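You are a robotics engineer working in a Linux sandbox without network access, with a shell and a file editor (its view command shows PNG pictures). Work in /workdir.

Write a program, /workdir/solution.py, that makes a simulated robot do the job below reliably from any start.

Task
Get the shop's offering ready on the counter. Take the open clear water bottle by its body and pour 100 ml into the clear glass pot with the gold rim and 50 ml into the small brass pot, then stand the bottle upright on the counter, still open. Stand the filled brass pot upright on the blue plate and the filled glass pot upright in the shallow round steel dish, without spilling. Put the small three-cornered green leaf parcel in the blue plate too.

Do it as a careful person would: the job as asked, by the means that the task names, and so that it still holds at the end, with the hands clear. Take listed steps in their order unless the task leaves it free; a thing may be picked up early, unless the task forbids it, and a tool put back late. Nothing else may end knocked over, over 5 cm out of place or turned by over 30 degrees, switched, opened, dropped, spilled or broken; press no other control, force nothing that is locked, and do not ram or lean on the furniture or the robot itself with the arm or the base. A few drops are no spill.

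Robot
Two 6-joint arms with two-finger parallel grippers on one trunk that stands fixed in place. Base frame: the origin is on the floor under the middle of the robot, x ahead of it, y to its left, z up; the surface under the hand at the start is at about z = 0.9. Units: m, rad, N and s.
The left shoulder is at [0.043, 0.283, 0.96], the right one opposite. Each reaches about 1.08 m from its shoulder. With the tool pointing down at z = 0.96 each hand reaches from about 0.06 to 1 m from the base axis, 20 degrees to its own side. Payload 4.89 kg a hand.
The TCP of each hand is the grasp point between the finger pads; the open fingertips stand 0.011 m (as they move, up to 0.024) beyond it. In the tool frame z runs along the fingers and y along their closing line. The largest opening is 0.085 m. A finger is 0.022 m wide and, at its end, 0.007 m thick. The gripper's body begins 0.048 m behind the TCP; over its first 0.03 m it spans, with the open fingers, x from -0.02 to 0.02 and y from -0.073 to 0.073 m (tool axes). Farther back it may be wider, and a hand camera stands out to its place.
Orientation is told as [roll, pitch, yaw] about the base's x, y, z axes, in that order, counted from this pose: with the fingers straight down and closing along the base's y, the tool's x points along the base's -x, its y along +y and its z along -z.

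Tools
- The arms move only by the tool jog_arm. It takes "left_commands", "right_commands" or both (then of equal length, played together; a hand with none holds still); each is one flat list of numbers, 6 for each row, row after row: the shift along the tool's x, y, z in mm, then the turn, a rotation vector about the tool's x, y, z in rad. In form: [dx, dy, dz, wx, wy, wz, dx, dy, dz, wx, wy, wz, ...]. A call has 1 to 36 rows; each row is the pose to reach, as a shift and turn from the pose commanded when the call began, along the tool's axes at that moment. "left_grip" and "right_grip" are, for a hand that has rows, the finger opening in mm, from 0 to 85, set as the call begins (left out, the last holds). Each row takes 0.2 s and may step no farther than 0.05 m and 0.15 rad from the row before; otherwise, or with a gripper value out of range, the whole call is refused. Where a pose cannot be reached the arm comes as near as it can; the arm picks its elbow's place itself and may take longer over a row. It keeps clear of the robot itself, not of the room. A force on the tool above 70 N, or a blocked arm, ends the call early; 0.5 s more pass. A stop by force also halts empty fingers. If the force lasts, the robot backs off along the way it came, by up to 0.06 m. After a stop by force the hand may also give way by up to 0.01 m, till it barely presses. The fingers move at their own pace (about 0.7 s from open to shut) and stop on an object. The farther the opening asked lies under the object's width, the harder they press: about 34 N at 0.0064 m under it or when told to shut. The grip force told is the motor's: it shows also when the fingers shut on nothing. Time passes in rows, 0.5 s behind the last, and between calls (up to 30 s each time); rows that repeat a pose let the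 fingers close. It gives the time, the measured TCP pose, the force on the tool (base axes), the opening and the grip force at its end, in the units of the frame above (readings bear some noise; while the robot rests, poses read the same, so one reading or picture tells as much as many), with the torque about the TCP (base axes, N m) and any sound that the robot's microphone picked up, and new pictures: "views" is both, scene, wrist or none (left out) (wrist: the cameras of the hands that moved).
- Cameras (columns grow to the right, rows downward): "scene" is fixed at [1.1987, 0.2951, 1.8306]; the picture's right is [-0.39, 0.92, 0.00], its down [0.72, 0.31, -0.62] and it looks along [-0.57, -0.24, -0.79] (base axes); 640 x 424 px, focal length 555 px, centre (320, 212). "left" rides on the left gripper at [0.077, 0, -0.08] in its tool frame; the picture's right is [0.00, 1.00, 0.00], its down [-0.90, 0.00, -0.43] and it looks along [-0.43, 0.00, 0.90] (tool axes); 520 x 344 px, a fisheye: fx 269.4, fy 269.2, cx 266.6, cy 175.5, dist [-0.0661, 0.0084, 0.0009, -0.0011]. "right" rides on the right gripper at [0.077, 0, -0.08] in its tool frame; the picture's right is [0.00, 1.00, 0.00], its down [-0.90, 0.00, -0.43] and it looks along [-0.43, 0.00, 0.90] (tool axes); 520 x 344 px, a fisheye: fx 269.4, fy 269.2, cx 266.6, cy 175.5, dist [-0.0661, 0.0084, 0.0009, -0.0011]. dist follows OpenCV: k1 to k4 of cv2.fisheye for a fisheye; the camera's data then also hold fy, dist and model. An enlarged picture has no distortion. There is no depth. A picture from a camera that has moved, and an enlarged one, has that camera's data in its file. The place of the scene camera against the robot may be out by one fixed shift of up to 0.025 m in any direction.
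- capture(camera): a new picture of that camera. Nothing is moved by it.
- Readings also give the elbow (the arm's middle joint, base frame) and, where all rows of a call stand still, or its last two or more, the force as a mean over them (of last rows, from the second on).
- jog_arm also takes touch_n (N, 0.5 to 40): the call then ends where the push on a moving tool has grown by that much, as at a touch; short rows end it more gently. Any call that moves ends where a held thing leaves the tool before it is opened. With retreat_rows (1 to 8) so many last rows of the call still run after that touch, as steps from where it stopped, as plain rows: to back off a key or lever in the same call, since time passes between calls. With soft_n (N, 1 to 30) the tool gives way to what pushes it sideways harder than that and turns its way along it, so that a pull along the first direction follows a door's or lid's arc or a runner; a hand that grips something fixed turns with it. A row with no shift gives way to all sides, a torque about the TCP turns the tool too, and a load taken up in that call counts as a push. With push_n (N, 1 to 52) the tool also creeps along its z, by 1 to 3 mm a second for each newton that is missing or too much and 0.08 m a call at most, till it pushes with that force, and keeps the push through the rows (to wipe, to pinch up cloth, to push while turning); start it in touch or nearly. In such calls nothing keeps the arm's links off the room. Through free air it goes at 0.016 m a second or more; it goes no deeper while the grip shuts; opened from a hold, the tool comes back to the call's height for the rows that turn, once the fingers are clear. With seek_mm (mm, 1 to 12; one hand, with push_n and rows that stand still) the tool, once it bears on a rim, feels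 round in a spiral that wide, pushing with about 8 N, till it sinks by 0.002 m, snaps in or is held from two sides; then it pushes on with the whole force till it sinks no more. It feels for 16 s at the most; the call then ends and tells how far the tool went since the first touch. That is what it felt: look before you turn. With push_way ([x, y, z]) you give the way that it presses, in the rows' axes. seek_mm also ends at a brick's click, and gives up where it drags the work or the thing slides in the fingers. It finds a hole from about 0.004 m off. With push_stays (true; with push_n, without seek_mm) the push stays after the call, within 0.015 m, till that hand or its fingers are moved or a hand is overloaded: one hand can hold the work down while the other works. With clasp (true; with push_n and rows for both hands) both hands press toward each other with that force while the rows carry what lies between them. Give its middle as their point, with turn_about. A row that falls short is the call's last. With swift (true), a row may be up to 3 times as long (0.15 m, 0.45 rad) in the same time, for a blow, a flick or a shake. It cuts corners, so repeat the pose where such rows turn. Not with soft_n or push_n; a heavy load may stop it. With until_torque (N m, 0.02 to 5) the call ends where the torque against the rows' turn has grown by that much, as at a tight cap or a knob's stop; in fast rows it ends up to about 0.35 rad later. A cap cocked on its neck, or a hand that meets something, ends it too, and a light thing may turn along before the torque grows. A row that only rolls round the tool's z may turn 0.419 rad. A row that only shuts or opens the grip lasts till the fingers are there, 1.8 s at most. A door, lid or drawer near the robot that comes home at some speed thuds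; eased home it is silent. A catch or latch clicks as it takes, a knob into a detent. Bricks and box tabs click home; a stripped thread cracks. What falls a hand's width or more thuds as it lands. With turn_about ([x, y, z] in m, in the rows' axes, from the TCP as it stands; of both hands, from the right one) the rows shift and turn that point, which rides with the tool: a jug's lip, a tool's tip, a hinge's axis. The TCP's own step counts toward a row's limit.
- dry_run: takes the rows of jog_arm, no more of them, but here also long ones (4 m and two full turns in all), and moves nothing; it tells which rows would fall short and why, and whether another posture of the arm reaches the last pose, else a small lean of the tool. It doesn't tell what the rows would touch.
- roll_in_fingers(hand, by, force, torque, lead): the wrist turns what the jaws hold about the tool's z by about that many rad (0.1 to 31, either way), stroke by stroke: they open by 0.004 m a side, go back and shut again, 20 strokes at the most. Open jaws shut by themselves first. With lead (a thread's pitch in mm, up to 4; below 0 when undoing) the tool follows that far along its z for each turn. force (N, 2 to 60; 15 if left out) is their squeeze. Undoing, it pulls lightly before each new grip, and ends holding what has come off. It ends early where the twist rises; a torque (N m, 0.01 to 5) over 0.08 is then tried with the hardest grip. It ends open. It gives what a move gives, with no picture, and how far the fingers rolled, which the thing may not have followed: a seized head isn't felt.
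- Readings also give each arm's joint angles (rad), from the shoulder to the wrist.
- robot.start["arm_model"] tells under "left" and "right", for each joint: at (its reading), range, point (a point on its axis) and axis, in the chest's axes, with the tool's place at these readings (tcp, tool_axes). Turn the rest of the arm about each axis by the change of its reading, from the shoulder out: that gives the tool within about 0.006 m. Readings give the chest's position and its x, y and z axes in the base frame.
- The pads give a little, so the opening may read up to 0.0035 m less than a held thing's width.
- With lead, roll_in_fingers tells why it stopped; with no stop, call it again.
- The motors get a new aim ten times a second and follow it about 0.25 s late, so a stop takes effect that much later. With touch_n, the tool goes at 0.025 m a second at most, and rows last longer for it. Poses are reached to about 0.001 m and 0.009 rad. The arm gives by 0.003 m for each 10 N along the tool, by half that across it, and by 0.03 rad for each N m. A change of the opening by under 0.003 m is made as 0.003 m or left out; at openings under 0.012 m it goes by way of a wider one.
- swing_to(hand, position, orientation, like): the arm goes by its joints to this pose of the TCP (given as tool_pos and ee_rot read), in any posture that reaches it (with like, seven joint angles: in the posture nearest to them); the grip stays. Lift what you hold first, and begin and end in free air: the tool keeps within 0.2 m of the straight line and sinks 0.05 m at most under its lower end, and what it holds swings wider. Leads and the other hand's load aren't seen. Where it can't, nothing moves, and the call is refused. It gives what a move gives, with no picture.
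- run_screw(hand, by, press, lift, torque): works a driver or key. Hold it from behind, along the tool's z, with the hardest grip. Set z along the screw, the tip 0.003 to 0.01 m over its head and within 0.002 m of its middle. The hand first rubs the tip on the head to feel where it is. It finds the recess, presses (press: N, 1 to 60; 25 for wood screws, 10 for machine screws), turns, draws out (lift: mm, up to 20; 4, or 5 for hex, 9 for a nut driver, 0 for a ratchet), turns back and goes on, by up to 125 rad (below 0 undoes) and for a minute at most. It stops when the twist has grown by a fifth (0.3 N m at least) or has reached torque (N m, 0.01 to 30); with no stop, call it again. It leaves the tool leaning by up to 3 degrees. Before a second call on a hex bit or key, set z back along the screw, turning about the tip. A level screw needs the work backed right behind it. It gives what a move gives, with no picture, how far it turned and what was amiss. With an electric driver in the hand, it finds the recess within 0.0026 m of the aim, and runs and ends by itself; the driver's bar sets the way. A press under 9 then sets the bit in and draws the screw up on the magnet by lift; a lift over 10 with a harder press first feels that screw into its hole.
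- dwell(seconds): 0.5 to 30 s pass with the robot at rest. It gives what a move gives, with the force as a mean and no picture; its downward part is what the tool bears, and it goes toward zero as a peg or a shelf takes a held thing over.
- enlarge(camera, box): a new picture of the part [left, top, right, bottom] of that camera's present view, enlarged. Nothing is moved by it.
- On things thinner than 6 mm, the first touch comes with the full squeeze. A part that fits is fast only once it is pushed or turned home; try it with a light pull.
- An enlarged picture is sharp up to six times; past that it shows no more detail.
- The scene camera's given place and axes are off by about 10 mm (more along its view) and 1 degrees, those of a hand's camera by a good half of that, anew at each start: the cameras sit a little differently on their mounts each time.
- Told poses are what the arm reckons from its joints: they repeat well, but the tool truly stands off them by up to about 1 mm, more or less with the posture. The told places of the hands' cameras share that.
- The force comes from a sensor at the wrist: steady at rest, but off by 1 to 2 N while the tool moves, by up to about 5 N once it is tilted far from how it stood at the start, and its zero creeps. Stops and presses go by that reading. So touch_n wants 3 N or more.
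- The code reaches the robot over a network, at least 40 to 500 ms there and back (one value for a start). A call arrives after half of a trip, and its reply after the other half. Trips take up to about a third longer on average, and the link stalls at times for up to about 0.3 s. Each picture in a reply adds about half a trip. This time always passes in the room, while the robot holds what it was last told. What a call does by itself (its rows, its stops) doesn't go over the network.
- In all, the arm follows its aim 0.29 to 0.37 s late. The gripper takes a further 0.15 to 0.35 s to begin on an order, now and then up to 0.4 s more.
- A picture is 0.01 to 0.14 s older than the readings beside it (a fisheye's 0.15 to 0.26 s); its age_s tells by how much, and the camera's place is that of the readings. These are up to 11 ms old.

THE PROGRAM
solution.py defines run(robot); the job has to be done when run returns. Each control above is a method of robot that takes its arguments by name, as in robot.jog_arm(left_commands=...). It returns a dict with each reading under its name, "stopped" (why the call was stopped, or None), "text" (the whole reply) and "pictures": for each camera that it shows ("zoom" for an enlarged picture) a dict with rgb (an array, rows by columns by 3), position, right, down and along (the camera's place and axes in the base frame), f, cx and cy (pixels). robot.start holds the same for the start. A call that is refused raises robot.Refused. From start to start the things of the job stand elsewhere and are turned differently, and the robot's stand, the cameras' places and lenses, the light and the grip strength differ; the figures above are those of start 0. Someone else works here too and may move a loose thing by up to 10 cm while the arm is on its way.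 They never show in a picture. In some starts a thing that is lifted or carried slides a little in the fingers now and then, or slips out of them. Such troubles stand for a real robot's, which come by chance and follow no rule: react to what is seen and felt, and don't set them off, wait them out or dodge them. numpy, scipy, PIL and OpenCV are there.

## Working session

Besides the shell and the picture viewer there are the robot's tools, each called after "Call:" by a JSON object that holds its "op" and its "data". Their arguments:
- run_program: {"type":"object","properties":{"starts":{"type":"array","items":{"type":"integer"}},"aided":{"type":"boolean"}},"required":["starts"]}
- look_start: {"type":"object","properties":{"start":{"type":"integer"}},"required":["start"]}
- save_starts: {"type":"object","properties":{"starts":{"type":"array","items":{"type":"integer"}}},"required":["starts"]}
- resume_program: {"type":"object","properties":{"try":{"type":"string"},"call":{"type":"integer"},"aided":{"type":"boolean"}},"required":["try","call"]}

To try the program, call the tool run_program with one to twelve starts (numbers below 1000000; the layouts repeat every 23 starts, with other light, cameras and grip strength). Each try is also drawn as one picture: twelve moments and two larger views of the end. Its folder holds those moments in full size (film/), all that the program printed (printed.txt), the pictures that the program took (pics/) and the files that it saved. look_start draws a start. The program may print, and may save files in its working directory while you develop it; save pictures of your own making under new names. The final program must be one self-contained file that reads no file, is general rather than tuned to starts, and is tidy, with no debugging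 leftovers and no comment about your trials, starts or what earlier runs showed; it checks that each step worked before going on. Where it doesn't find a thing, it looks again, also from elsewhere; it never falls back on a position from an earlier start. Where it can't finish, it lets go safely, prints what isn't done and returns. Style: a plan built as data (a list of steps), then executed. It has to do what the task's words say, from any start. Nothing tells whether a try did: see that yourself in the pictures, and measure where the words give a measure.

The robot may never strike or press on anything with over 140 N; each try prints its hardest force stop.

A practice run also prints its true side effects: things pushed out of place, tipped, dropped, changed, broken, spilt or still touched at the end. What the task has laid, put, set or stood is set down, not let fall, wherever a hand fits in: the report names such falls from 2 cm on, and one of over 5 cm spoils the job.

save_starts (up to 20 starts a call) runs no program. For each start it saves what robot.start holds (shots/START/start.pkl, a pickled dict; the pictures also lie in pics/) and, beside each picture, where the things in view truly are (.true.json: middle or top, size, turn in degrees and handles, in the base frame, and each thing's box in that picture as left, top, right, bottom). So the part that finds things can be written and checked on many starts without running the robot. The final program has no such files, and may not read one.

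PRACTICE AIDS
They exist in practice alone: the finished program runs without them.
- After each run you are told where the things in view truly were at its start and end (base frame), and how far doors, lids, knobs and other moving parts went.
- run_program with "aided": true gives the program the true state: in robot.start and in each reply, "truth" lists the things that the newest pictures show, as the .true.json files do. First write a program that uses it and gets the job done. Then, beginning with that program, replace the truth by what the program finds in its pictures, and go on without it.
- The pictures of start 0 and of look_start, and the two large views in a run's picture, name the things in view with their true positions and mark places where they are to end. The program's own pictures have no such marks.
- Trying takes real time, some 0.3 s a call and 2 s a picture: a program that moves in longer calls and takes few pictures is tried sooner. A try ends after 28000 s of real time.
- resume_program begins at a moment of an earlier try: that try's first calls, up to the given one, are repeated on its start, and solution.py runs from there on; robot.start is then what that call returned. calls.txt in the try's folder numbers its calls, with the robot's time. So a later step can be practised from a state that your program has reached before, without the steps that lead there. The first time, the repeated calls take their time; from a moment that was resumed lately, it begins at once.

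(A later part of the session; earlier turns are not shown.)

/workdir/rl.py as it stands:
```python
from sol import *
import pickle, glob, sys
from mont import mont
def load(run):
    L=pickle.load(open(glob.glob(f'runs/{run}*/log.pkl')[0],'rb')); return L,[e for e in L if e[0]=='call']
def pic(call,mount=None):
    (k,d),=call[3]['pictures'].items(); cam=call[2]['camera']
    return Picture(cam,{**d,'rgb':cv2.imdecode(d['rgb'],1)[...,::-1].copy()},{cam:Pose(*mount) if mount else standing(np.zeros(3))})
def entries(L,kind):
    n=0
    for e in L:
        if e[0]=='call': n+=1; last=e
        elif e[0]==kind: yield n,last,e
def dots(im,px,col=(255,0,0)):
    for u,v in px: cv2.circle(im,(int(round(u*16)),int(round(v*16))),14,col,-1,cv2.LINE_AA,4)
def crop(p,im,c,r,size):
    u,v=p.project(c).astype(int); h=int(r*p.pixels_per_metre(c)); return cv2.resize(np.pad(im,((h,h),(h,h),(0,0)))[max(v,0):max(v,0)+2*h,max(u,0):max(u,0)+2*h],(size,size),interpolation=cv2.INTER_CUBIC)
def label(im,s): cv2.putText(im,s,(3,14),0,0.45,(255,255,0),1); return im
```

```bash
cd /workdir; cat src/c_vision.py
```

```text
# ---------------------------------------------------------------------------------------------
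# Pictures
# ---------------------------------------------------------------------------------------------

WORK_AREA = (0.34, 0.90, -0.78, 0.78)       # x and y limits of the search
GRID = 0.002
Fit = namedtuple("Fit", "pose quality")


class Picture:
    """A picture with its camera; `mounts` holds each camera's correction of its told pose."""

    def __init__(self, camera, data, mounts):
        self.camera, self.data, self.mounts = camera, data, mounts
        self.rgb = np.asarray(data["rgb"], np.float32)
        axes = np.array([data["right"], data["down"], data["along"]], float).T
        self.told = Pose(np.array(data["position"], float), Rotation.from_matrix(axes).as_matrix())
        self.tints = {}

    @property
    def pose(self):
        return self.told @ self.mounts[self.camera]

    def project(self, points):
        """Pixel indices (column, row) of points in the base frame."""
        data = self.data
        local = self.pose.inverse().apply(points)
        if data.get("model") == "fisheye":
            off = np.maximum(length(local[..., :2]), 1e-9)
            angle = np.minimum(np.arctan2(off, local[..., 2]), 1.4)
            scale = angle * np.polyval([*data["dist"][::-1], 1.0], angle ** 2) / off
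        else:
            scale = 1 / np.maximum(local[..., 2], 1e-3)
        focal = np.array([data["f"], data.get("fy", data["f"])])
        return local[..., :2] * scale[..., None] * focal + [data["cx"] - 0.5, data["cy"] - 0.5]

    def shows(self, points, border=2):
        pixels = self.project(points)
        size = np.array(self.rgb.shape[1::-1])
        return np.all((pixels >= border) & (pixels <= size - 1 - border), -1)

    def pixels_per_metre(self, point):
        steps = self.project(point + 1e-3 * np.eye(3)) - self.project(point)
        return np.linalg.norm(steps, 2) * 1e3

    def tint(self, kind):
        """How well each pixel has the colour of a kind, from 0 to 1."""
        if kind.tint not in self.tints:
            hue, saturation, value = cv2.split(cv2.cvtColor(
                cv2.GaussianBlur(self.rgb, (0, 0), 0.6), cv2.COLOR_RGB2HSV))
            wanted, tolerance, least = kind.tint
            off = np.abs((hue - wanted + 180) % 360 - 180)
            self.tints[kind.tint] = (ramp(off, 1.5 * tolerance, 0.75 * tolerance)
                                     * ramp(saturation, 0.5 * least, 1.25 * least)
                                     * ramp(value, 10, 22)).astype(np.float32)
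        return self.tints[kind.tint]

    @cached_property
    def slopes(self):
        smooth = cv2.GaussianBlur(self.rgb, (0, 0), 1.0)
        return [cv2.Sobel(smooth, -1, dx, 1 - dx) / 8 for dx in (1, 0)]

    def edge_share(self, loops, faint):
        """For each loop of points, the share of it along which runs an edge that is not faint."""
        pixels = self.project(loops)
        along = unit(np.roll(pixels, -1, 1) - np.roll(pixels, 1, 1))[..., None]
        right, down = (sample(slope, pixels) for slope in self.slopes)
        across = length(right * along[:, :, 1] - down * along[:, :, 0])
        beside = length(right * along[:, :, 0] + down * along[:, :, 1])
        plain = across ** 2 / (across ** 2 + 9 * beside ** 2 + faint ** 2)
        return np.mean(plain * self.shows(loops), 1)


def sample(image, pixels):
    pixels = pixels.astype(np.float32)
    return cv2.remap(image, pixels[..., 0], pixels[..., 1], cv2.INTER_LINEAR,
                     borderMode=cv2.BORDER_REPLICATE)


def level_grid(area, z):
    xs, ys = np.arange(area[0], area[1], GRID), np.arange(area[2], area[3], GRID)
    return np.stack(np.broadcast_arrays(xs[:, None], ys[None, :], z), -1)


def ring_mean(image, inner, outer, order=0):
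    """Mean over a ring round each grid cell; order 2 keeps the radial part of a direction field."""
    reach = int(outer / GRID) + 1
    x, y = np.mgrid[-reach:reach + 1, -reach:reach + 1] * GRID
    ring = (np.hypot(x, y) >= inner) & (np.hypot(x, y) <= outer)
    kernel = ring * np.exp(-1j * order * np.arctan2(y, x)) / ring.sum()
    mean = cv2.filter2D(np.real(image).astype(np.float32), -1, kernel.real)
    if order:
        mean -= cv2.filter2D(np.imag(image).astype(np.float32), -1, kernel.imag)
    return mean


def likeness(picture, name, grid):
    """How much each cell of a level grid looks like the middle of a thing's mark."""
    kind = KINDS[name]
    radius = kind.mark[0]
    pixels, shown = picture.project(grid), picture.shows(grid)
    blur = 0.4 * GRID * picture.pixels_per_metre(grid.mean((0, 1)))

    def flat(image):
        return sample(cv2.GaussianBlur(image, (0, 0), blur), pixels)

    if kind.tint is None:
        slope_x, slope_y = np.gradient(np.log(flat(picture.rgb.mean(2)) + 20))
        slope = (slope_x + 1j * slope_y) * shown
        edges = slope ** 2 / (np.abs(slope) ** 2 + 0.04 ** 2)
        plate = flat(picture.tint(KINDS["plate"]))
        return (ring_mean(edges, radius - 0.008, radius + 0.002, 2)
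                - ring_mean(plate, radius, radius + 0.02))
    tint = flat(picture.tint(kind)) * shown
    if kind.band:
        half = max(kind.band, 0.002)
        return (ring_mean(tint, radius - half, radius + half) - ring_mean(tint, 0, 0.55 * radius)
                - ring_mean(tint, radius + 2.5 * half, radius + 5 * half))
    inner = 0.65 * radius if name == "plate" else 0.0
    outer = 1.15 * radius if name == "plate" else kind.radius + 0.004
    return ring_mean(tint, inner, 0.95 * radius) - ring_mean(tint, outer, outer + 0.015)


def candidates(pictures, name, area, foot_z=COUNTER_Z, slack=0.0, count=3):
    """Likely places of a thing, best first; the pictures may disagree by `slack`."""
    kind = KINDS[name]
    grid = level_grid(np.add(area, (kind.radius + 0.02) * np.array([-1, 1, -1, 1])),
                      foot_z + kind.mark[1])
    scores = [np.maximum(likeness(picture, name, grid), 0) for picture in pictures]
    spread = 2 * int(slack / GRID) + 1
    total = np.mean([maximum_filter(score, spread) + 0.2 * score for score in scores], 0)
    total *= np.all((grid[..., :2] >= area[::2]) & (grid[..., :2] <= area[1::2]), -1)
    places = []
    while len(places) < count and total.max() > 0.04:
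        best = grid.reshape(-1, 3)[total.argmax()]
        places.append(best - kind.middle)
        total[length(grid - best) < kind.mark[0] + 2 * slack] = 0
    return places


def common_shift(picture, places, reach):
    """The level shift, up to `reach`, by which a picture shows all the things off their places."""
    shifts = level_grid((reach + KINDS["plate"].radius + 0.03) * np.array([-1, 1, -1, 1]), 0.0)
    scores = [likeness(picture, name, shifts + place.apply(KINDS[name].middle))
              for name, place in places.items()]
    total = gaussian_filter(maximum_filter(np.maximum(scores, 0), (1, 9, 9)).sum(0), 3.0)
    return shifts.reshape(-1, 3)[np.argmax(total * (length(shifts) < reach))]


def outline(picture, kind, pose):
    """Points of a thing's outline, in its own frame, and their outward normals in the picture."""
    if kind.band:
        middle = circle(*kind.mark, 60)
        sight = middle - pose.inverse().apply(picture.pose.p)
        radial = unit(middle * [1, 1, 0])
        across = unit(np.cross(np.cross(UP, radial), sight))
        across *= np.sign(np.sum(across * radial, -1))[:, None]
        outward = np.concatenate([across, -across])
        points = np.concatenate([middle, middle]) + kind.band * outward
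        ahead = picture.project(pose.apply(points + 1e-4 * outward))
        return points, unit(ahead - picture.project(pose.apply(points)))
    pixels = picture.project(pose.apply(kind.hull))
    corners = cv2.convexHull(pixels.astype(np.float32), returnPoints=False).ravel()
    points, normals = [], []
    for a, b in zip(corners, np.roll(corners, -1)):
        start, side = kind.hull[a], kind.hull[b] - kind.hull[a]
        along = unit(pixels[b] - pixels[a])
        if kind.round:
            shares = [0.5] if length(side) < 0.2 * kind.radius else []
        else:
            shares = np.arange(0.003, length(side) - 0.002, 0.003) / length(side)
        points += [start + share * side for share in shares]
        normals += [[along[1], -along[0]]] * len(shares)
    return np.reshape(points, (-1, 3)), np.reshape(normals, (-1, 2))


def edge_offsets(picture, kind, pixels, normals, reach):
    """Along each normal: how far off the thing's edge is (pixels), and how plain it is (0 to 1)."""
    steps = np.arange(-np.ceil(reach) - 4, np.ceil(reach) + 4.1, 0.5)
    lines = pixels[:, None] + steps[None, :, None] * normals[:, None]
    colours = sample(cv2.GaussianBlur(picture.rgb, (0, 0), 0.7), lines)
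    contrast = length(gaussian_filter1d(colours, 2, axis=1, order=1))
    if kind.tint is None:
        plain = ramp(contrast, 0, 8)
    else:
        plain = -7.5 * gaussian_filter1d(sample(picture.tint(kind), lines), 3, axis=1, order=1)
    rows = np.arange(len(pixels))
    best = np.argmax(plain * ramp(np.abs(steps), 2.5 * reach, 0) * (np.abs(steps) <= reach), 1)
    weights = contrast ** 4 * (np.abs(steps - steps[best, None]) <= 2) + 1e-9
    return weights @ steps / weights.sum(1), np.clip(plain[rows, best], 0, 1)


def fit_outline(picture, kind, guess, reaches=(8, 4, 2, 1, 1)):
    """Move a thing until its outline lies on the picture's edges; reaches are in millimetres."""
    pose, quality = guess, 0.0
    scale = picture.pixels_per_metre(guess.apply(kind.middle))
    ray = unit(guess.apply(kind.middle) - picture.pose.p)
    aside = unit(np.cross(ray, picture.pose.R @ Y))
    ways = np.array([aside, np.cross(ray, aside), ray])
    free = np.array([True, True, kind.range_error < 0.1, not kind.round])

    def moved(change):
        full = np.zeros(4)
        full[free] = change
        return Pose(pose.p + full[:3] @ ways, turn(20 * full[3] * UP) @ pose.R)

    for reach in reaches:
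        points, normals = outline(picture, kind, pose)
        shown = picture.shows(pose.apply(points))
        if shown.sum() < 12:
            return Fit(pose, 0.0)
        points, normals = points[shown], normals[shown]
        pixels = picture.project(pose.apply(points))
        offsets, plain = edge_offsets(picture, kind, pixels, normals, max(reach * scale / 1e3, 2.5))
        edges = pixels + offsets[:, None] * normals

        def misses(change):
            return np.sum((picture.project(moved(change).apply(points)) - edges) * normals, -1)

        change = least_squares(lambda c: np.r_[misses(c) * plain, c * 30], np.zeros(free.sum()),
                               loss="cauchy", f_scale=max(0.15 * reach * scale / 1e3, 0.7),
                               x_scale=1e-3, max_nfev=15).x
        close = np.abs(misses(change)) < max(0.0007 * scale, 1.2)
        quality = np.sum(close & (plain > 0.3)) / len(shown)
        pose = moved(change)
    return Fit(pose, quality)


def fit_creases(picture, kind, guess, reach):
    """Shift a thing on its level until its circular edges lie on the picture's."""
    loops = [circle(*crease, 48) for crease in kind.creases]
    for steps in (np.arange(-reach, reach, 0.0012), np.arange(-4, 5) * 0.0003):
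        places = guess.p + np.array(list(product(steps, steps, [0.0])))
        shares = np.mean([picture.edge_share(places[:, None] + loop, 3.0) for loop in loops], 0)
        guess = standing(places[shares.argmax()])
    return Fit(guess, shares.max())


def overlap(picture, kind, pose):
    """How well a solid thing covers its colour in the picture, from 0 to 1."""
    tint = picture.tint(kind)
    corners = cv2.convexHull(picture.project(pose.apply(kind.hull)).astype(np.int32))
    mask = cv2.fillConvexPoly(np.zeros_like(tint), corners, 1.0)
    return np.sum(mask * tint) / (np.sum(np.maximum(mask, tint)) + 1)


def fit_parcel(picture, place):
    """Fit the parcel, either face up. On a slope its outline fits badly, and its colour counts."""
    kind, fits = KINDS["parcel"], []
    for side in (kind, replace(kind, hull=PARCEL * [-1, 1, 1])):
        guesses = [standing(place, yaw) @ standing(-side.hull[:3].mean(0))
                   for yaw in np.arange(24) * np.pi / 12]
        for guess in sorted(guesses, key=lambda guess: -overlap(picture, side, guess))[:3]:
            pose, quality = fit_outline(picture, side, guess)
            cover = overlap(picture, side, pose)
            fits.append((quality + 2 * cover, Fit(pose, max(quality, cover - 0.1))))
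    return max(fits, key=lambda fit: fit[0])[1]


def detect(picture, name, near, reach):
    """The best fit of a thing within `reach` of a place in an enlarged picture."""
    kind = KINDS[name]
    if kind.creases:
        return fit_creases(picture, kind, standing(near), reach + 0.012)
    area = (near[0] - reach, near[0] + reach, near[1] - reach, near[1] + reach)
    places = candidates([picture], name, area, near[2], count=2) + [near]
    if name == "parcel":
        return fit_parcel(picture, places[0])
    return max((fit_outline(picture, kind, standing(place)) for place in places),
               key=lambda fit: fit.quality)


def match_ring(picture, guesses):
    """The middle of the bottle's ring and how plain it is, from guesses at the bottle's pose."""
    kind = KINDS["bottle"]
    scale = picture.pixels_per_metre(guesses[0].apply(kind.middle))
    fine, coarse = (cv2.GaussianBlur(picture.tint(kind), (0, 0), blur * scale)
                    for blur in (0.001, 0.004))

    def best(rings):
        scores = sample(fine - coarse, picture.project(rings)).mean(1)
        return rings[scores.argmax()], scores.max()

    ring, _ = best(np.array([guess.apply(circle(*kind.mark, 32)) for guess in guesses]))
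    steps = np.arange(-16, 17) * 0.00025
    shifts = np.array(list(product(steps, steps, [0.0]))) @ picture.pose.R.T
    ring, quality = best(ring + shifts[:, None])
    return ring.mean(0), quality
```

```bash
cd /workdir; cat t23.py; python t23.py 026_start1055 360 392 2>&1 | cut -c1-260 | tail -50; ls runs/026_start1055 runs/026_start1055/film; cat x_debug.py
```

```text
# print the calls between two times: python3 t23.py run t0 t1
from rl import *
L=pickle.load(open(f'runs/{sys.argv[1]}/log.pkl','rb')); n=0
for e in L:
    if e[0]!='call': continue
    n+=1; r=e[3]
    if 'time' in r: t=r['time']
    if not float(sys.argv[2])<=t<=float(sys.argv[3]) or e[1]=='dry_run': continue
    if e[1] in('enlarge','capture'): print(n,e[1],e[2]['camera']); continue
    s='left' if 'left_commands' in e[2] else 'right'; rows=np.reshape(e[2].get(s+'_commands',[0]*6),(-1,6))
    print(n,t,e[1],s,len(rows),rows[-1].round(2),e[2].get(s+'_grip'),'pos',r[s+'_tool_pos'],'F',r[s+'_force'],'M',r[s+'_moment'],'w',r[s+'_grip_width'],r[s+'_grip_force'],r.get('stopped'),r.get('sound') or r.get('sounds') or '', [(x['name'][:5],x.get('centre'),x.get('tilt')) for x in r.get('truth') or [] if x['name'].startswith(sys.argv[4])] if len(sys.argv)>4 else '')
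245 366.5 jog_arm right 28 [-0.0e+00 -2.0e-02  5.5e+01 -0.0e+00  0.0e+00 -0.0e+00] None pos [0.6161, -0.1525, 0.9696] F [-0.4, 0.1, 0.0] M [-0.02, -0.07, 0.0] w 0.0851 0.1 None  
246 368.7 jog_arm right 4 [0. 0. 0. 0. 0. 0.] 0.0 pos [0.6161, -0.1523, 0.9734] F [-0.8, -0.5, 6.6] M [-0.02, 0.03, -0.02] w 0.0623 29.8 None  
247 370.4 jog_arm right 3 [ 0.    0.01 -6.6  -0.   -0.01 -0.  ] None pos [0.6162, -0.1522, 0.9758] F [0.1, 0.0, -2.6] M [0.01, 0.0, -0.01] w 0.0623 29.7 None  
248 enlarge left
249 enlarge left
250 enlarge left
252 375.7 jog_arm right 9 [ 5.166e+01 -4.009e+01 -4.610e+00  0.000e+00  1.000e-02  2.600e-01] None pos [0.5915, -0.2133, 0.9803] F [0.2, 0.7, -2.1] M [-0.11, 0.02, -0.01] w 0.0623 29.6 None  
253 377.9 jog_arm right 13 [ 1.00e-02 -2.00e-02  2.53e+01 -0.00e+00 -0.00e+00  0.00e+00] None pos [0.5918, -0.2132, 0.9735] F [0.2, -0.2, -1.9] M [0.03, 0.02, 0.01] w 0.0623 29.9 stopped in row 7 (right hand): the force on the tool changed by as much as was as
254 enlarge right
255 enlarge left
257 382.5 jog_arm right 14 [ 71.47 -93.59 -14.52   0.     0.    -0.  ] None pos [0.5604, -0.2887, 1.012] F [0.1, 0.2, 0.6] M [-0.02, 0.02, -0.01] w 0.0228 2.3 stopped in row 8 (right hand): the held thing left the tool; the commanded pose is now the measured o
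258 384.4 dwell right 1 [0 0 0 0 0 0] None pos [0.5603, -0.2886, 1.012] F [0.0, 0.2, -0.4] M [-0.02, 0.0, -0.01] w 0.0 23.9 None  
259 386.6 jog_arm right 4 [0. 0. 0. 0. 0. 0.] 20.0 pos [0.5603, -0.2886, 1.012] F [0.0, 0.4, -0.2] M [-0.05, 0.0, -0.01] w 0.0201 0.1 None  
260 388.8 jog_arm right 5 [ -0.35   0.   -70.    -0.    -0.     0.  ] None pos [0.5602, -0.2885, 1.0818] F [0.0, 0.5, -0.2] M [-0.08, -0.01, -0.02] w 0.0201 0.0 None  
261 enlarge right
262 enlarge left
263 enlarge scene
264 capture scene
265 capture left
266 capture right
267 enlarge scene
268 enlarge right
269 enlarge scene
270 enlarge right
271 enlarge left
272 enlarge right
273 enlarge scene
274 enlarge right
275 enlarge scene
276 enlarge left
runs/026_start1055:
calls.txt
film
film.png
log.pkl
log.txt
pics
printed.txt
solution.py

runs/026_start1055/film:
00_0s.png
01_66s.png
02_166s.png
03_328s.png
04_485s.png
05_551s.png
06_594s.png
07_660s.png
08_727s.png
09_775s.png
10_812s.png
11_855s.png


# ---- development wrapper (not part of the final program) ----
import pickle, traceback, time as _time
TRUE = {'water bottle':'bottle','glass pot':'glass pot','brass pot':'brass pot','blue plate':'plate','parts dish':'dish','leaf parcel':'parcel','bottle cap':'cap'}
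LOG = []; JOB = []; LINES = []
def say(*a):
    LINES.append(f"{float(JOB[0].link.readings['time']):6.1f} " + ' '.join(str(x) for x in a))
def truth(name):
    for t in JOB[0].link.readings.get('truth') or []:
        if TRUE.get(t['name']) == name: return t
def wrap(cls, name, after):
    f = getattr(cls, name)
    def g(self, *a, **k):
        r = f(self, *a, **k); after(self, r, *a, **k); return r
    setattr(cls, name, g)
def _call(self, r, control, **a):
    LOG.append(('call', control, a, dict(r)))
    if control == 'dry_run' and 'every row' not in r['text']: say('DRY', r['text'][:230].replace('\n', ' | '))
    elif r.get('stopped') and 'touch_n' not in a: say('STOP', r['stopped'])
wrap(Link, 'call', _call)
_detect = detect; FIT = []
def detect(picture, name, near, reach):
    fit = _detect(picture, name, near, reach); FIT[:] = [picture, fit]; return fit
def _sight(self, r, camera, name, place, **k):
    picture, fit = FIT
    say('  see', name, camera, f'q{fit.quality:.2f}', (1e3 * ((r.place if r else fit.pose).p - place)).round().astype(int), ('' if r.quality >= KINDS[name].least_quality else 'GLIMPSE') if r else 'REJECT', f'#{sum(e[0]=="call" for e in LOG)}')
    LOG.append(('sight', name, camera, fit.quality, r is not None, tuple(fit.pose), tuple(picture.mounts[camera])))
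wrap(Eyes, 'sight', _sight)
wrap(Eyes, 'look', lambda s, r, name, *a, **k: r or a or say('UNSEEN', name))
wrap(Job, 'land', lambda s, r, hand, place: say('LANDED', hand.held, f'slide {1e3*r:.1f}'))
wrap(Job, 'stayed', lambda s, r, name, *a: r or say('MOVED', name, s.places[name].p.round(3)))
def _record(self, r, name, *a):
    t = truth(name)
    if t and name != 'parcel': say('  at', name, 'err', np.round(1e3 * (self.places[name].p[:2] - t['centre'][:2]), 1))
wrap(Eyes, 'record', _record)
wrap(Eyes, 'search', lambda s, r, names, area=None: say('SEARCH', names, 'missing', r))
def _hold(self, r, hand):
    LOG.append(('hold', tuple(hand.hold))); d = BOTTLE_HOLD.inverse() @ hand.hold; t = truth('bottle'); b = hand.pose @ hand.hold
    say('  hold turn', np.degrees(turn_vector(d.R))[1].round(2), 'ring', (1e3 * (d.apply([0, 0, .267]) - [0, 0, .267])).round(1), 'w', hand.opening, f'sd {1e3*r:.1f}', *(('err', (1e3 * (b.apply([0, 0, .1415]) - t['centre'])).round(1), round(np.degrees(np.arccos(min(1, b.R[2, 2]))), 1), t['tilt']) if t else ()))
wrap(Eyes, 'check_hold', _hold)
_ring = match_ring
def match_ring(picture, guesses):
    r = _ring(picture, guesses); say('  ring', picture.camera, round(r[1], 2), r[0].round(4), f'#{sum(e[0]=="call" for e in LOG)}'); return r
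_level = match_shore
def match_shore(picture, bottle, levels, reach):
    c, q = _level(picture, bottle, levels, reach); l = bottle.inverse().apply(c); e = bottle.inverse().apply(picture.pose.p)
    say('  level', picture.camera, f'q{q:.2f}', (1e3 * l).round(1), round(upright_volume(l[2]), 1), f'az{np.degrees(azimuth(e)):.0f}', f'#{sum(e[0]=="call" for e in LOG)}'); LOG.append(('level', picture.camera, (l[2], q), tuple(bottle), tuple(picture.mounts[picture.camera]))); return c, q
_shift = common_shift
def common_shift(*a):
    r = _shift(*a); say('SHIFT', (1e3 * r).round()); return r
def _cal(self, r, rounds=12):
    if rounds > 12:
        S = [(s, l.point) for l in self.landmarks for s in l.sightings]; m = length(miss_function([s for s, _ in S])(self.corrections, np.array([p for _, p in S]))[:, :3])
        say('ALIGNED', (self.corrections[0] * [1e3, 1e3, 1e3, 57.3, 57.3, 57.3]).round(1), 'misses', m[[s.camera == 'scene' for s, _ in S]].round(1), 'max', m.max().round(1))
wrap(Eyes, 'calibrate', _cal)
wrap(Eyes, 'volume', lambda s, r, *a: (say('VOLUME', r), LOG.append(('volume', r))))
wrap(Job, 'book', lambda s, r, pot, amount: say(f'  BOOK {pot} {amount:+.1f} poured {s.poured[pot]:.1f} volume {s.volume:.1f} surplus {s.surplus:.1f}'))
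_tilts = dose_tilts
def dose_tilts(volume, dose):
    r = _tilts(volume, dose); say('  DOSE', round(dose, 1), 'rows', len(r) - 7, 'as if', round(volume, 1)); LOG.append(('dose', volume, dose, r)); return r
wrap(Job, 'face', lambda s, r, hand, pot: say('STANCE', hand.side, pot, np.degrees(r[:2]).round(0), r.rise))
wrap(Job, 'seize', lambda s, r, hand, name, hold: say('SEIZED', hand.side, name, hand.opening, hand.reading('grip_force')))
wrap(Hand, 'lower', lambda s, r, *a: say('  lower', r, s.pose.p.round(4)))
wrap(Planner, 'route', lambda s, r, hand, goal, **k: say('  route', hand.side, goal.p.round(2), r and (len(r), round(max(c.p[2] for c in r), 3))))
wrap(Job, '__init__', lambda s, r, robot: JOB.append(s))
_carry = carry_out
def carry_out(job, step):
    say('STEP', step.title); r = _carry(job, step); say('POURED', job.poured) if 'pour' in step.title else 0
    return r and step.title != globals().get('LAST')
_print = print
def print(*a): say('PRINT', *a); _print(*a)
_run = run
def run(robot):
    t0 = _time.time(), _time.process_time()
    try: _run(robot); say('REAL', round(_time.time() - t0[0]), 'CPU', round(_time.process_time() - t0[1]), 'PICS', sum(bool(e[0] == 'call' and e[3].get('pictures')) for e in LOG))
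    except Exception: say(traceback.format_exc()); _print('CRASH', traceback.format_exc()[-400:])
    for e in LOG:
        if e[0] == 'call' and e[3].get('pictures'):
            e[3]['pictures'] = {c: {**d, 'rgb': cv2.imencode('.jpg', np.asarray(d['rgb'])[..., ::-1], [1, 96, cv2.IMWRITE_JPEG_SAMPLING_FACTOR, cv2.IMWRITE_JPEG_SAMPLING_FACTOR_444])[1]} for c, d in e[3]['pictures'].items()}
    open('log.txt', 'w').write('\n'.join(LINES) + '\n'); pickle.dump(LOG, open('log.pkl', 'wb'))
```

```bash
cd /workdir; for r in 026_start1022 026_start1051 026_start1052 026_start1055; do echo == $r; grep -E 'SHIFT|ALIGNED|level|DOSE|BOOK|VOLUME|PRINT|hold turn' runs/$r/log.txt | cut -c1-200 | head -70; done
```

```text
== 026_start1022
   9.4 SHIFT [-60.   2.   0.]
   9.4 ALIGNED [-4.4 23.2 -5.4 -0.7 -0.6  0.3] misses [0.4 1.1 1.1 0.8 1.8 0.5 0.2] max 1.8
  37.9   level right q0.75 [  0.    0.  155.4] 518.4 az-93 #56
  37.9   level left q0.62 [  0.5   0.  155.4] 518.4 az93 #57
  37.9   level scene q0.68 [  0.2  -0.5 155.4] 518.4 az23 #58
  37.9 VOLUME 518.4823047346829
  94.1   hold turn 0.53 ring [  1.3   0.  -14.2] w 0.0648 sd 0.5
  97.1   level left q0.64 [-1.000e-01  1.000e-01  1.542e+02] 514.3 az24 #86
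  97.1   level scene q0.79 [  0.5   0.3 155.8] 519.7 az-60 #87
  97.1 VOLUME 517.370380854636
 104.3   hold turn 0.01 ring [  0.    0.  -18.1] w 0.0648 sd 0.5
 107.6   hold turn -0.15 ring [ -0.4   0.  -18. ] w 0.0648 sd 0.5
 110.6   BOOK glass pot +72.0 poured 72.0 volume 445.4 surplus 0.0
 110.6   DOSE 72.0 rows 28 as if 517.4
 125.4   hold turn 0.22 ring [  0.5   0.  -16.8] w 0.0648 sd 0.5
 127.9   level left q0.60 [ 0.000e+00 -1.000e-01  1.367e+02] 455.3 az24 #103
 127.9   level scene q0.62 [-1.000e-01 -0.000e+00  1.387e+02] 462.1 az-60 #104
 127.9 VOLUME 458.47765875359187
 127.9   BOOK glass pot -13.1 poured 58.9 volume 458.5 surplus 0.0
 135.1   hold turn -0.02 ring [ -0.1   0.  -18.1] w 0.0648 sd 0.5
 138.2   BOOK glass pot +28.1 poured 87.0 volume 430.3 surplus -7.9
 138.2   DOSE 28.1 rows 11 as if 450.6
 149.5   hold turn 0.23 ring [  0.6   0.  -16.8] w 0.0648 sd 0.5
 152.1   level left q0.60 [  0.2  -0.5 130. ] 432.5 az24 #116
 152.1   level scene q0.63 [-1.00e-01 -0.00e+00  1.32e+02] 439.2 az-60 #117
 152.1 VOLUME 436.07052870311776
 152.1   BOOK glass pot -5.7 poured 81.3 volume 436.1 surplus -7.9
 159.3   hold turn -0.12 ring [ -0.3   0.  -18.1] w 0.0648 sd 0.5
 162.7   BOOK glass pot +14.8 poured 96.1 volume 421.3 surplus -11.3
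 162.7   DOSE 14.8 rows 6 as if 424.8
 173.1   hold turn 0.22 ring [  0.5   0.  -17.2] w 0.0648 sd 0.5
 175.6   level left q0.58 [  0.2  -0.4 125.9] 418.6 az24 #129
 175.6   level scene q0.54 [1.000e-01 1.000e-01 1.283e+02] 426.7 az-60 #130
 175.6 VOLUME 422.9038716468281
 175.6   BOOK glass pot -1.6 poured 94.5 volume 422.9 surplus -11.3
 182.8   hold turn -0.18 ring [ -0.4   0.  -18.3] w 0.0648 sd 0.5
 186.0   BOOK glass pot +5.5 poured 100.0 volume 417.4 surplus -12.3
 186.0   DOSE 5.5 rows 5 as if 410.6
 196.1   hold turn 0.09 ring [  0.2   0.  -17. ] w 0.0648 sd 0.5
 198.5   level left q0.57 [ -0.    0.  123.7] 411.2 az24 #142
 198.5   level scene q0.53 [ -1.7  -1.  125.1] 415.9 az-60 #143
 198.5 VOLUME 411.1294671739414
 198.5   BOOK glass pot +6.2 poured 106.2 volume 411.1 surplus -12.3
 215.0   hold turn 0.45 ring [  1.1   0.  -16.6] w 0.0648 sd 0.4
 217.5   level left q0.62 [  0.5   0.6 123.8] 411.7 az-36 #162
 217.5   level scene q0.52 [  0.3   0.  126. ] 419.1 az-90 #163
 217.5 VOLUME 415.15184154891864
 224.6   hold turn 0.06 ring [  0.1   0.  -18.4] w 0.0648 sd 0.6
 227.6   BOOK brass pot +33.0 poured 33.0 volume 382.2 surplus -5.1
 227.6   DOSE 33.0 rows 13 as if 410.0
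 239.3   hold turn 0.41 ring [  1.    0.  -16.3] w 0.0648 sd 0.4
 241.8   level left q0.52 [  0.4   0.5 115. ] 381.9 az-37 #175
 241.8   level scene q0.49 [ -0.3   0.  115.2] 382.6 az-90 #176
 241.8 VOLUME 381.65951037279785
 241.8   BOOK brass pot +0.5 poured 33.5 volume 381.7 surplus -5.1
 249.0   hold turn 0.13 ring [  0.3   0.  -18.6] w 0.0648 sd 0.6
 252.0   BOOK brass pot +13.3 poured 46.8 volume 368.3 surplus -4.8
 252.0   DOSE 13.3 rows 6 as if 376.8
 262.2   hold turn -0.16 ring [ -0.4   0.  -18. ] w 0.0648 sd 0.4
 264.7   level left q0.56 [ -0.3  -0.4 110.6] 367.1 az-37 #188
 264.7   level scene q0.48 [ -0.   -0.  111.6] 370.5 az-90 #189
 264.7 VOLUME 368.8670474965255
 264.7   BOOK brass pot -0.5 poured 46.3 volume 368.9 surplus -4.8
 271.8   hold turn -1.14 ring [ -2.7   0.  -20.4] w 0.0643 sd 0.6
 275.0   BOOK brass pot +3.7 poured 50.0 volume 365.2 surplus -5.2
 275.0   DOSE 3.7 rows 5 as if 363.7
 285.1   hold turn -0.73 ring [ -1.8   0.  -18.4] w 0.0643 sd 0.4
 287.8   level left q0.65 [ -0.4  -0.6 108.9] 361.3 az-37 #201
 287.8   level scene q0.54 [ -1.2  -0.  110.1] 365.3 az-90 #202
 287.8 VOLUME 362.35596416297346
== 026_start1051
   8.1 SHIFT [10. 12.  0.]
   8.1 ALIGNED [-2.6 -0.4 -1.5  0.3  0.3  0.9] misses [0.2 0.2 0.3 0.5 0.2 0.4 0.1] max 2.6
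  26.4   level left q0.66 [-5.000e-01  1.000e-01  1.772e+02] 592.0 az79 #58
  26.4   level right q0.67 [  0.   0. 177.] 591.4 az-81 #59
  26.4   level scene q0.73 [  0.    0.  177.4] 592.7 az67 #60
  26.4 VOLUME 591.8130876592537
  66.3   hold turn 0.65 ring [1.8 0.  1.4] w 0.0643 sd 0.7
  68.1   level left q0.60 [  0.9  -2.2 176.3] 589.0 az21 #93
  68.1   level scene q0.64 [ -0.3  -2.3 175.3] 585.6 az-8 #94
  68.1 VOLUME 589.1543668600307
  73.8   hold turn -0.47 ring [-1.3  0.   1.4] w 0.0648 sd 0.4
  75.8   BOOK glass pot +72.0 poured 72.0 volume 517.2 surplus 0.0
  75.8   DOSE 72.0 rows 28 as if 589.2
  89.5   hold turn 0.66 ring [1.8 0.  1.3] w 0.0643 sd 0.7
  91.3   level left q0.74 [  0.9  -2.2 156.2] 521.0 az21 #106
  91.3   level scene q0.62 [ -0.3  -2.3 155.8] 519.7 az-7 #107
  91.3 VOLUME 521.8812610974963
  91.3   BOOK glass pot -4.7 poured 67.3 volume 521.9 surplus 0.0
  97.3   hold turn -0.45 ring [-1.2  0.   1.1] w 0.0648 sd 0.5
  99.3   BOOK glass pot +23.6 poured 90.9 volume 498.3 surplus -2.8
  99.3   DOSE 23.6 rows 10 as if 519.0
 109.4   hold turn 0.68 ring [1.9 0.  1.5] w 0.0643 sd 0.7
 111.2   level left q0.60 [  0.6  -1.7 148.9] 496.7 az21 #119
 111.2   level scene q0.68 [ -0.3  -2.3 148.9] 496.7 az-8 #120
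 111.2 VOLUME 496.61082137880214
 111.2   BOOK glass pot +1.7 poured 92.5 volume 496.6 surplus -2.8
 117.1   hold turn -0.44 ring [-1.2  0.   1.3] w 0.0648 sd 0.5
 119.0   hold turn -0.63 ring [-1.7  0.   1.4] w 0.0648 sd 0.4
 120.8   BOOK glass pot +7.3 poured 99.8 volume 489.3 surplus -1.8
 120.8   DOSE 7.3 rows 5 as if 494.8
 129.9   hold turn 0.76 ring [2.1 0.  1.4] w 0.0643 sd 0.7
 131.7   level left q0.59 [  0.8  -2.1 146.3] 487.7 az21 #136
 131.7   level scene q0.70 [ -0.4  -2.7 146.3] 487.7 az-8 #137
 131.7 VOLUME 487.93227121666064
 131.7   BOOK glass pot +1.4 poured 101.2 volume 487.9 surplus -1.8
 144.2   hold turn -1.95 ring [-5.2  0.  -3.7] w 0.064 sd 0.5
 146.1   level left q0.71 [ -1.8  -2.2 147.5] 491.8 az-40 #157
 146.1   level scene q0.70 [ -2.5  -2.1 148.7] 495.9 az-50 #158
 146.1 VOLUME 487.3747391867548
 152.1   hold turn -0.91 ring [-2.5  0.   0.6] w 0.064 sd 0.5
 154.0   hold turn -0.72 ring [-2.   0.   0.7] w 0.064 sd 0.5
 155.8   BOOK brass pot +33.0 poured 33.0 volume 454.4 surplus -0.6
 155.8   DOSE 33.0 rows 13 as if 486.8
 166.7   hold turn -1.88 ring [-5.   0.  -3.7] w 0.064 sd 0.5
 168.4   level left q0.61 [ -2.2  -2.6 136.4] 454.1 az-40 #174
 168.4   level scene q0.67 [ -2.2  -1.9 137.2] 456.8 az-49 #175
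 168.4 VOLUME 449.46495251654295
 168.4   BOOK brass pot +4.9 poured 37.9 volume 449.5 surplus -0.6
 174.3   hold turn -0.83 ring [-2.3  0.   0.8] w 0.064 sd 0.5
 176.2   hold turn -0.85 ring [-2.3  0.   0.6] w 0.064 sd 0.5
 177.9   BOOK brass pot +10.4 poured 48.3 volume 439.1 surplus 2.3
 177.9   DOSE 10.4 rows 5 as if 451.8
 186.9   hold turn -2.49 ring [-6.6  0.  -4.6] w 0.0632 sd 0.5
 188.7   level left q0.54 [ -2.9  -3.4 133.2] 443.3 az-40 #191
 188.7   level scene q0.66 [ -3.4  -2.9 134.2] 446.7 az-50 #192
 188.7 VOLUME 435.9269836814319
 188.7   BOOK brass pot +3.1 poured 51.4 volume 435.9 surplus 2.3
 200.1   hold turn -0.51 ring [-1.4  0.  -2.4] w 0.0632 sd 0.6
 207.5 PRINT Poured 101 ml into the glass pot
 207.5 PRINT Poured 51 ml into the brass pot
 207.5   level left q0.65 [  0.9   0.4 131.7] 438.3 az115 #210
 207.5   level scene q0.67 [  0.    0.  132.1] 439.6 az69 #211
 207.5 VOLUME 439.5526736324667
 207.5 PRINT The bottle holds 152 ml less than before
 338.6 PRINT Done
== 026_start1052
   7.3 SHIFT [-54.  86.   0.]
   7.3 ALIGNED [11.2 20.2 19.2 -2.1  0.8 -0.2] misses [2.5 0.3 4.5 0.7] max 4.5
  24.3   level right q0.69 [  0.5  -0.  137.2] 456.8 az-95 #57
  24.3   level left q0.66 [ -0.5  -0.  136. ] 452.8 az94 #58
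  24.3   level scene q0.65 [5.000e-01 1.000e-01 1.364e+02] 454.1 az-73 #59
  24.3 VOLUME 454.35993356290766
  63.4   hold turn -0.02 ring [-0.1  0.  -3.2] w 0.0628 sd 0.5
  64.9   level left q0.67 [ -0.7  -1.8 137. ] 456.3 az-22 #86
  64.9   level scene q0.67 [  0.8  -1.4 136.6] 454.9 az-149 #87
  64.9 VOLUME 456.81490161544855
  70.7   hold turn 0.05 ring [0.1 0.  0.4] w 0.0628 sd 0.4
  72.5   BOOK glass pot +72.0 poured 72.0 volume 384.8 surplus 0.0
  72.5   DOSE 72.0 rows 28 as if 456.8
  86.3   hold turn 0.02 ring [ 0.1  0.  -3. ] w 0.0628 sd 0.5
  87.7   level left q0.61 [ -0.9  -2.3 115. ] 382.0 az-22 #99
  87.7   level scene q0.41 [  0.8  -1.3 115. ] 381.9 az-149 #100
  87.7 VOLUME 383.2994546526021
  87.7   BOOK glass pot +1.5 poured 73.5 volume 383.3 surplus 0.0
  93.8   hold turn 0.04 ring [0.1 0.  0.9] w 0.0628 sd 0.4
  95.6   hold turn -0.03 ring [-0.1  0.   0.6] w 0.0628 sd 0.4
  97.2   BOOK glass pot +20.0 poured 93.5 volume 363.3 surplus 0.9
  97.2   DOSE 20.0 rows 8 as if 384.2
 106.9   hold turn 0.07 ring [ 0.2  0.  -3. ] w 0.0628 sd 0.5
 108.6   level left q0.60 [ -1.3  -3.2 109.5] 363.5 az-22 #116
 108.6   level scene q0.39 [  0.8  -1.3 109.7] 364.1 az-149 #117
 108.6 VOLUME 365.4713667280968
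 108.6   BOOK glass pot -2.2 poured 91.3 volume 365.5 surplus 0.9
 114.6   hold turn 0.04 ring [0.1 0.  0.9] w 0.0628 sd 0.4
 116.4   hold turn 0.08 ring [0.2 0.  0.7] w 0.0628 sd 0.4
 118.0   BOOK glass pot +8.1 poured 99.4 volume 357.4 surplus -0.4
 118.0   DOSE 8.1 rows 5 as if 365.1
 127.2   hold turn 0.16 ring [ 0.4  0.  -3. ] w 0.0624 sd 0.5
 128.8   level left q0.62 [ -1.1  -2.8 107.1] 355.4 az-22 #133
 128.8   level scene q0.41 [  1.3  -2.2 106.5] 353.3 az-150 #134
 128.8 VOLUME 356.41279066915143
 128.8   BOOK glass pot +1.0 poured 100.4 volume 356.4 surplus -0.4
 141.0   hold turn -0.39 ring [-1.1  0.  -2. ] w 0.0624 sd 0.5
 142.4   level left q0.58 [ -1.2  -1.5 105.8] 350.9 az-38 #153
 142.4 VOLUME 348.13732207614885
 148.3   hold turn 0.52 ring [1.4 0.  1.2] w 0.0628 sd 0.8
 150.1   hold turn 0.96 ring [2.7 0.  1.6] w 0.0628 sd 0.8
 151.6   BOOK brass pot +33.0 poured 33.0 volume 315.1 surplus 0.1
 151.6   DOSE 33.0 rows 13 as if 348.2
 162.3   hold turn -0.35 ring [-1.   0.  -1.9] w 0.0624 sd 0.5
 163.9   level left q0.50 [-1.8 -2.3 95.8] 316.9 az-38 #169
 163.9 VOLUME 312.47300408843
 163.9   BOOK brass pot +2.7 poured 35.7 volume 312.5 surplus 0.1
 169.7   hold turn 0.38 ring [1.  0.  0.9] w 0.0624 sd 0.8
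 171.6   BOOK brass pot +11.9 poured 47.6 volume 300.6 surplus 1.7
 171.6   DOSE 11.9 rows 5 as if 314.2
 180.7   hold turn -0.28 ring [-0.8  0.  -1.8] w 0.0624 sd 0.5
 182.3   level left q0.53 [-1.6 -2.  91.6] 302.8 az-38 #181
 182.3 VOLUME 298.9367153713255
 182.3   BOOK brass pot +1.6 poured 49.2 volume 298.9 surplus 1.7
 194.5   hold turn 0.52 ring [ 1.4  0.  -1.3] w 0.0624 sd 0.5
 201.9 PRINT Poured 100 ml into the glass pot
 201.9 PRINT Poured 49 ml into the brass pot
 201.9   level left q0.85 [ 0.8  0.5 91.1] 301.3 az123 #201
 201.9   level scene q0.74 [ 1.   0.3 92.9] 307.4 az-72 #202
 201.9 VOLUME 303.9849990370669
 201.9 PRINT The bottle holds 150 ml less than before
 336.9 PRINT Done
== 026_start1055
   9.7 SHIFT [-10. -12.   0.]
   9.7 ALIGNED [ 4.8  5.9 28.4 -0.4  0.2  0. ] misses [0.2 0.3 0.3 0.1 0.5 0.6 0.2] max 0.7
  40.2   level left q0.63 [  0.    0.  146.4] 487.9 az80 #58
  40.2   level right q0.73 [  0.    0.  146.2] 487.3 az-84 #59
  40.2   level scene q0.72 [  0.    0.  145.8] 485.9 az-1 #60
  40.2 VOLUME 487.2488832366071
 107.8   hold turn -2.67 ring [-7.2  0.  -3.3] w 0.0627 sd 0.5
 111.1   level right q0.70 [ -0.9   1.2 145.3] 484.4 az37 #91
 111.1   level scene q0.73 [  0.    0.  146.5] 488.5 az119 #92
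 111.1 VOLUME 486.6327022206315
 118.4   hold turn -2.88 ring [-7.8  0.  -1.7] w 0.0627 sd 0.5
 121.9   BOOK glass pot +72.0 poured 72.0 volume 414.6 surplus 0.0
 121.9   DOSE 72.0 rows 28 as if 486.6
 136.9   hold turn -2.88 ring [-7.7  0.  -3.7] w 0.0627 sd 0.5
 139.9   level right q0.66 [ -0.8   1.  127. ] 422.6 az37 #104
 139.9   level scene q0.69 [  0.6   0.4 128.2] 426.6 az119 #105
 139.9 VOLUME 425.1677909337364
 139.9   BOOK glass pot -10.5 poured 61.5 volume 425.2 surplus 0.0
 147.7   hold turn -3.07 ring [-8.3  0.  -2.1] w 0.0627 sd 0.5
 151.3   BOOK glass pot +26.7 poured 88.2 volume 398.4 surplus -6.3
 151.3   DOSE 26.7 rows 11 as if 418.8
 162.9   hold turn -2.84 ring [-7.6  0.  -3.7] w 0.0627 sd 0.5
 165.8   level right q0.58 [ -0.4   0.6 119.9] 398.6 az37 #117
 165.8   level scene q0.58 [  0.7   0.4 121.5] 404.0 az119 #118
 165.8 VOLUME 401.3657436557851
 165.8   BOOK glass pot -2.9 poured 85.3 volume 401.4 surplus -6.3
 173.2   hold turn -3.08 ring [-8.3  0.  -1.9] w 0.0627 sd 0.5
 176.8   BOOK glass pot +12.2 poured 97.4 volume 389.2 surplus -8.1
 176.8   DOSE 12.2 rows 5 as if 393.3
 187.2   hold turn -2.8 ring [-7.5  0.  -3.4] w 0.0627 sd 0.5
 190.1   level right q0.60 [ -1.    1.3 116. ] 385.2 az37 #130
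 190.1   level scene q0.59 [  0.8   0.4 117.4] 389.9 az119 #131
 190.1 VOLUME 388.3133529743082
 190.1   BOOK glass pot +0.9 poured 98.3 volume 388.3 surplus -8.1
 209.6   hold turn -3.18 ring [-8.5  0.  -3.4] w 0.0627 sd 0.5
 212.4   level right q0.54 [  1.2   2.9 117.7] 390.9 az-22 #152
 212.4   level scene q0.64 [-1.100e+00  1.000e-01  1.169e+02] 388.2 az85 #153
 212.4 VOLUME 391.1037884179731
 219.8   hold turn -3.41 ring [-9.2  0.  -2.1] w 0.0627 sd 0.5
 223.3   BOOK brass pot +33.0 poured 33.0 volume 358.1 surplus -4.5
 223.3   DOSE 33.0 rows 13 as if 386.6
 235.3   hold turn -3.32 ring [-8.9  0.  -3.3] w 0.0627 sd 0.5
 238.1   level right q0.51 [  0.5   1.2 107.1] 355.2 az-22 #165
 238.1   level scene q0.53 [-1.700e+00  1.000e-01  1.057e+02] 350.4 az85 #166
 238.1 VOLUME 352.6642563099852
 238.1   BOOK brass pot +5.4 poured 38.4 volume 352.7 surplus -4.5
 245.5   hold turn -3.61 ring [-9.8  0.  -2.2] w 0.0627 sd 0.5
 249.0   BOOK brass pot +10.0 poured 48.5 volume 342.6 surplus -1.3
 249.0   DOSE 10.0 rows 5 as if 351.4
 259.4   hold turn -3.3 ring [-8.8  0.  -3.3] w 0.0627 sd 0.5
 262.2   level right q0.53 [  0.5   1.1 103.9] 344.4 az-22 #178
 262.2   level scene q0.60 [-1.200e+00  1.000e-01  1.035e+02] 343.0 az86 #179
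 262.2 VOLUME 343.51433916046227
 262.2   BOOK brass pot -0.9 poured 47.6 volume 343.5 surplus -1.3
 276.6   hold turn -3.15 ring [-8.5  0.  -2.7] w 0.0627 sd 0.5
 286.7 PRINT Poured 98 ml into the glass pot
 286.7 PRINT Poured 48 ml into the brass pot
 286.7   level right q0.75 [  0.   -0.  103.3] 342.5 az-116 #197
 286.7   level scene q0.64 [  0.    0.  103.7] 343.8 az4 #198
 286.7 VOLUME 343.00533941422873
 286.7 PRINT The bottle holds 144 ml less than before
 384.4 PRINT stand the glass pot in the dish: the glass pot has slipped out of the fingers
 426.9 PRINT stand the glass pot in the dish: the glass pot is not to be found
 482.5 PRINT stand the glass pot in the dish: the glass pot is not to be found
 538.8 PRINT stand the glass pot in the dish: the glass pot is not to be found
 591.4 PRINT stand the glass pot in the dish: the glass pot is not to be found
 648.3 PRINT stand the glass pot in the dish: the glass pot is not to be found
 704.7 PRINT stand the glass pot in the dish: the glass pot is not to be found
 762.0 PRINT stand the glass pot in the dish: the glass pot is not to be found
 823.6 PRINT stand the glass pot in the dish: the glass pot is not to be found
```

```bash
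cd /workdir; grep -h 'LANDED glass' runs/02[2-6]*/log.txt | awk '{print $NF}' | tr '\n' ' '
```

```text
2.4 -0.2 3.4 0.1 3.6 0.0 4.4 0.1 3.3 0.0 2.5 0.6 2.6 3.3 -0.4 3.2 -0.1 3.3 -0.0 3.3 0.7 2.7 0.1 11.0 2.8 4.0 -0.3 3.0 0.0 3.5 -0.3 2.9 -0.1 3.7 -0.0 3.1 0.1 3.0 -0.0 5.7 3.4 3.1 0.1 3.5 
```

View /workdir/runs/026_start1055/film/04_485s.png

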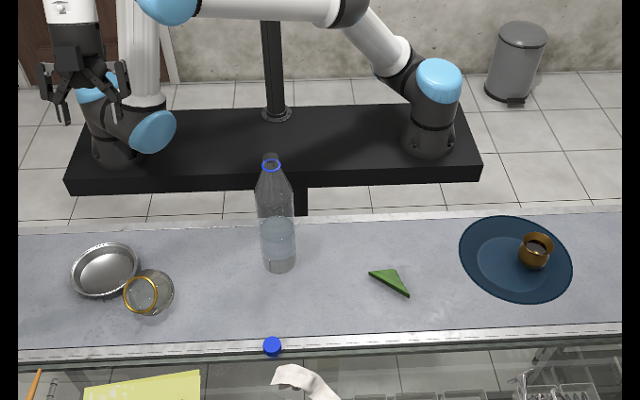

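```bash
cd /workdir; grep -l 'pot has slipped' runs/*/log.txt; for f in $(grep -l 'pot has slipped' runs/0[12]*/log.txt); do echo == $f; grep -B8 -A3 'pot has slipped' $f | grep -v ' see ' | cut -c1-170 | head -14; done; cat t17.py
```

```text
runs/020_start1032/log.txt
runs/026_start1055/log.txt
== runs/020_start1032/log.txt
 323.2   lower False [0.7119 0.1103 0.9431]
 327.1 SEIZED left brass pot 0.0576 39.5
 327.1   route left [0.62 0.32 0.95] (3, np.float64(0.983))
 332.6 STOP stopped in row 11 (left hand): the held thing left the tool; the commanded pose is now the measured one
 334.4 PRINT stand the brass pot on the plate: the brass pot has slipped out of the fingers
== runs/026_start1055/log.txt
 370.4   route right [ 0.59 -0.21  0.98] (3, np.float64(0.98))
 377.9   lower True [ 0.5918 -0.2132  0.9735]
 377.9 LANDED glass pot slide 3.5
 377.9   route right [ 0.55 -0.32  1.01] (3, np.float64(1.013))
 382.5 STOP stopped in row 8 (right hand): the held thing left the tool; the commanded pose is now the measured one
 384.4 PRINT stand the glass pot in the dish: the glass pot has slipped out of the fingers
from rl import *
L,C=load(sys.argv[1]); ims=[]
for n in map(int,sys.argv[2:]):
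    p=pic(C[n-1]); ims.append(label(cv2.resize(p.rgb.astype(np.uint8),(int(330*p.rgb.shape[1]/p.rgb.shape[0]),330),interpolation=cv2.INTER_AREA),f'{n} {p.camera}'))
mont(ims,'view/a.png',4,1)
```

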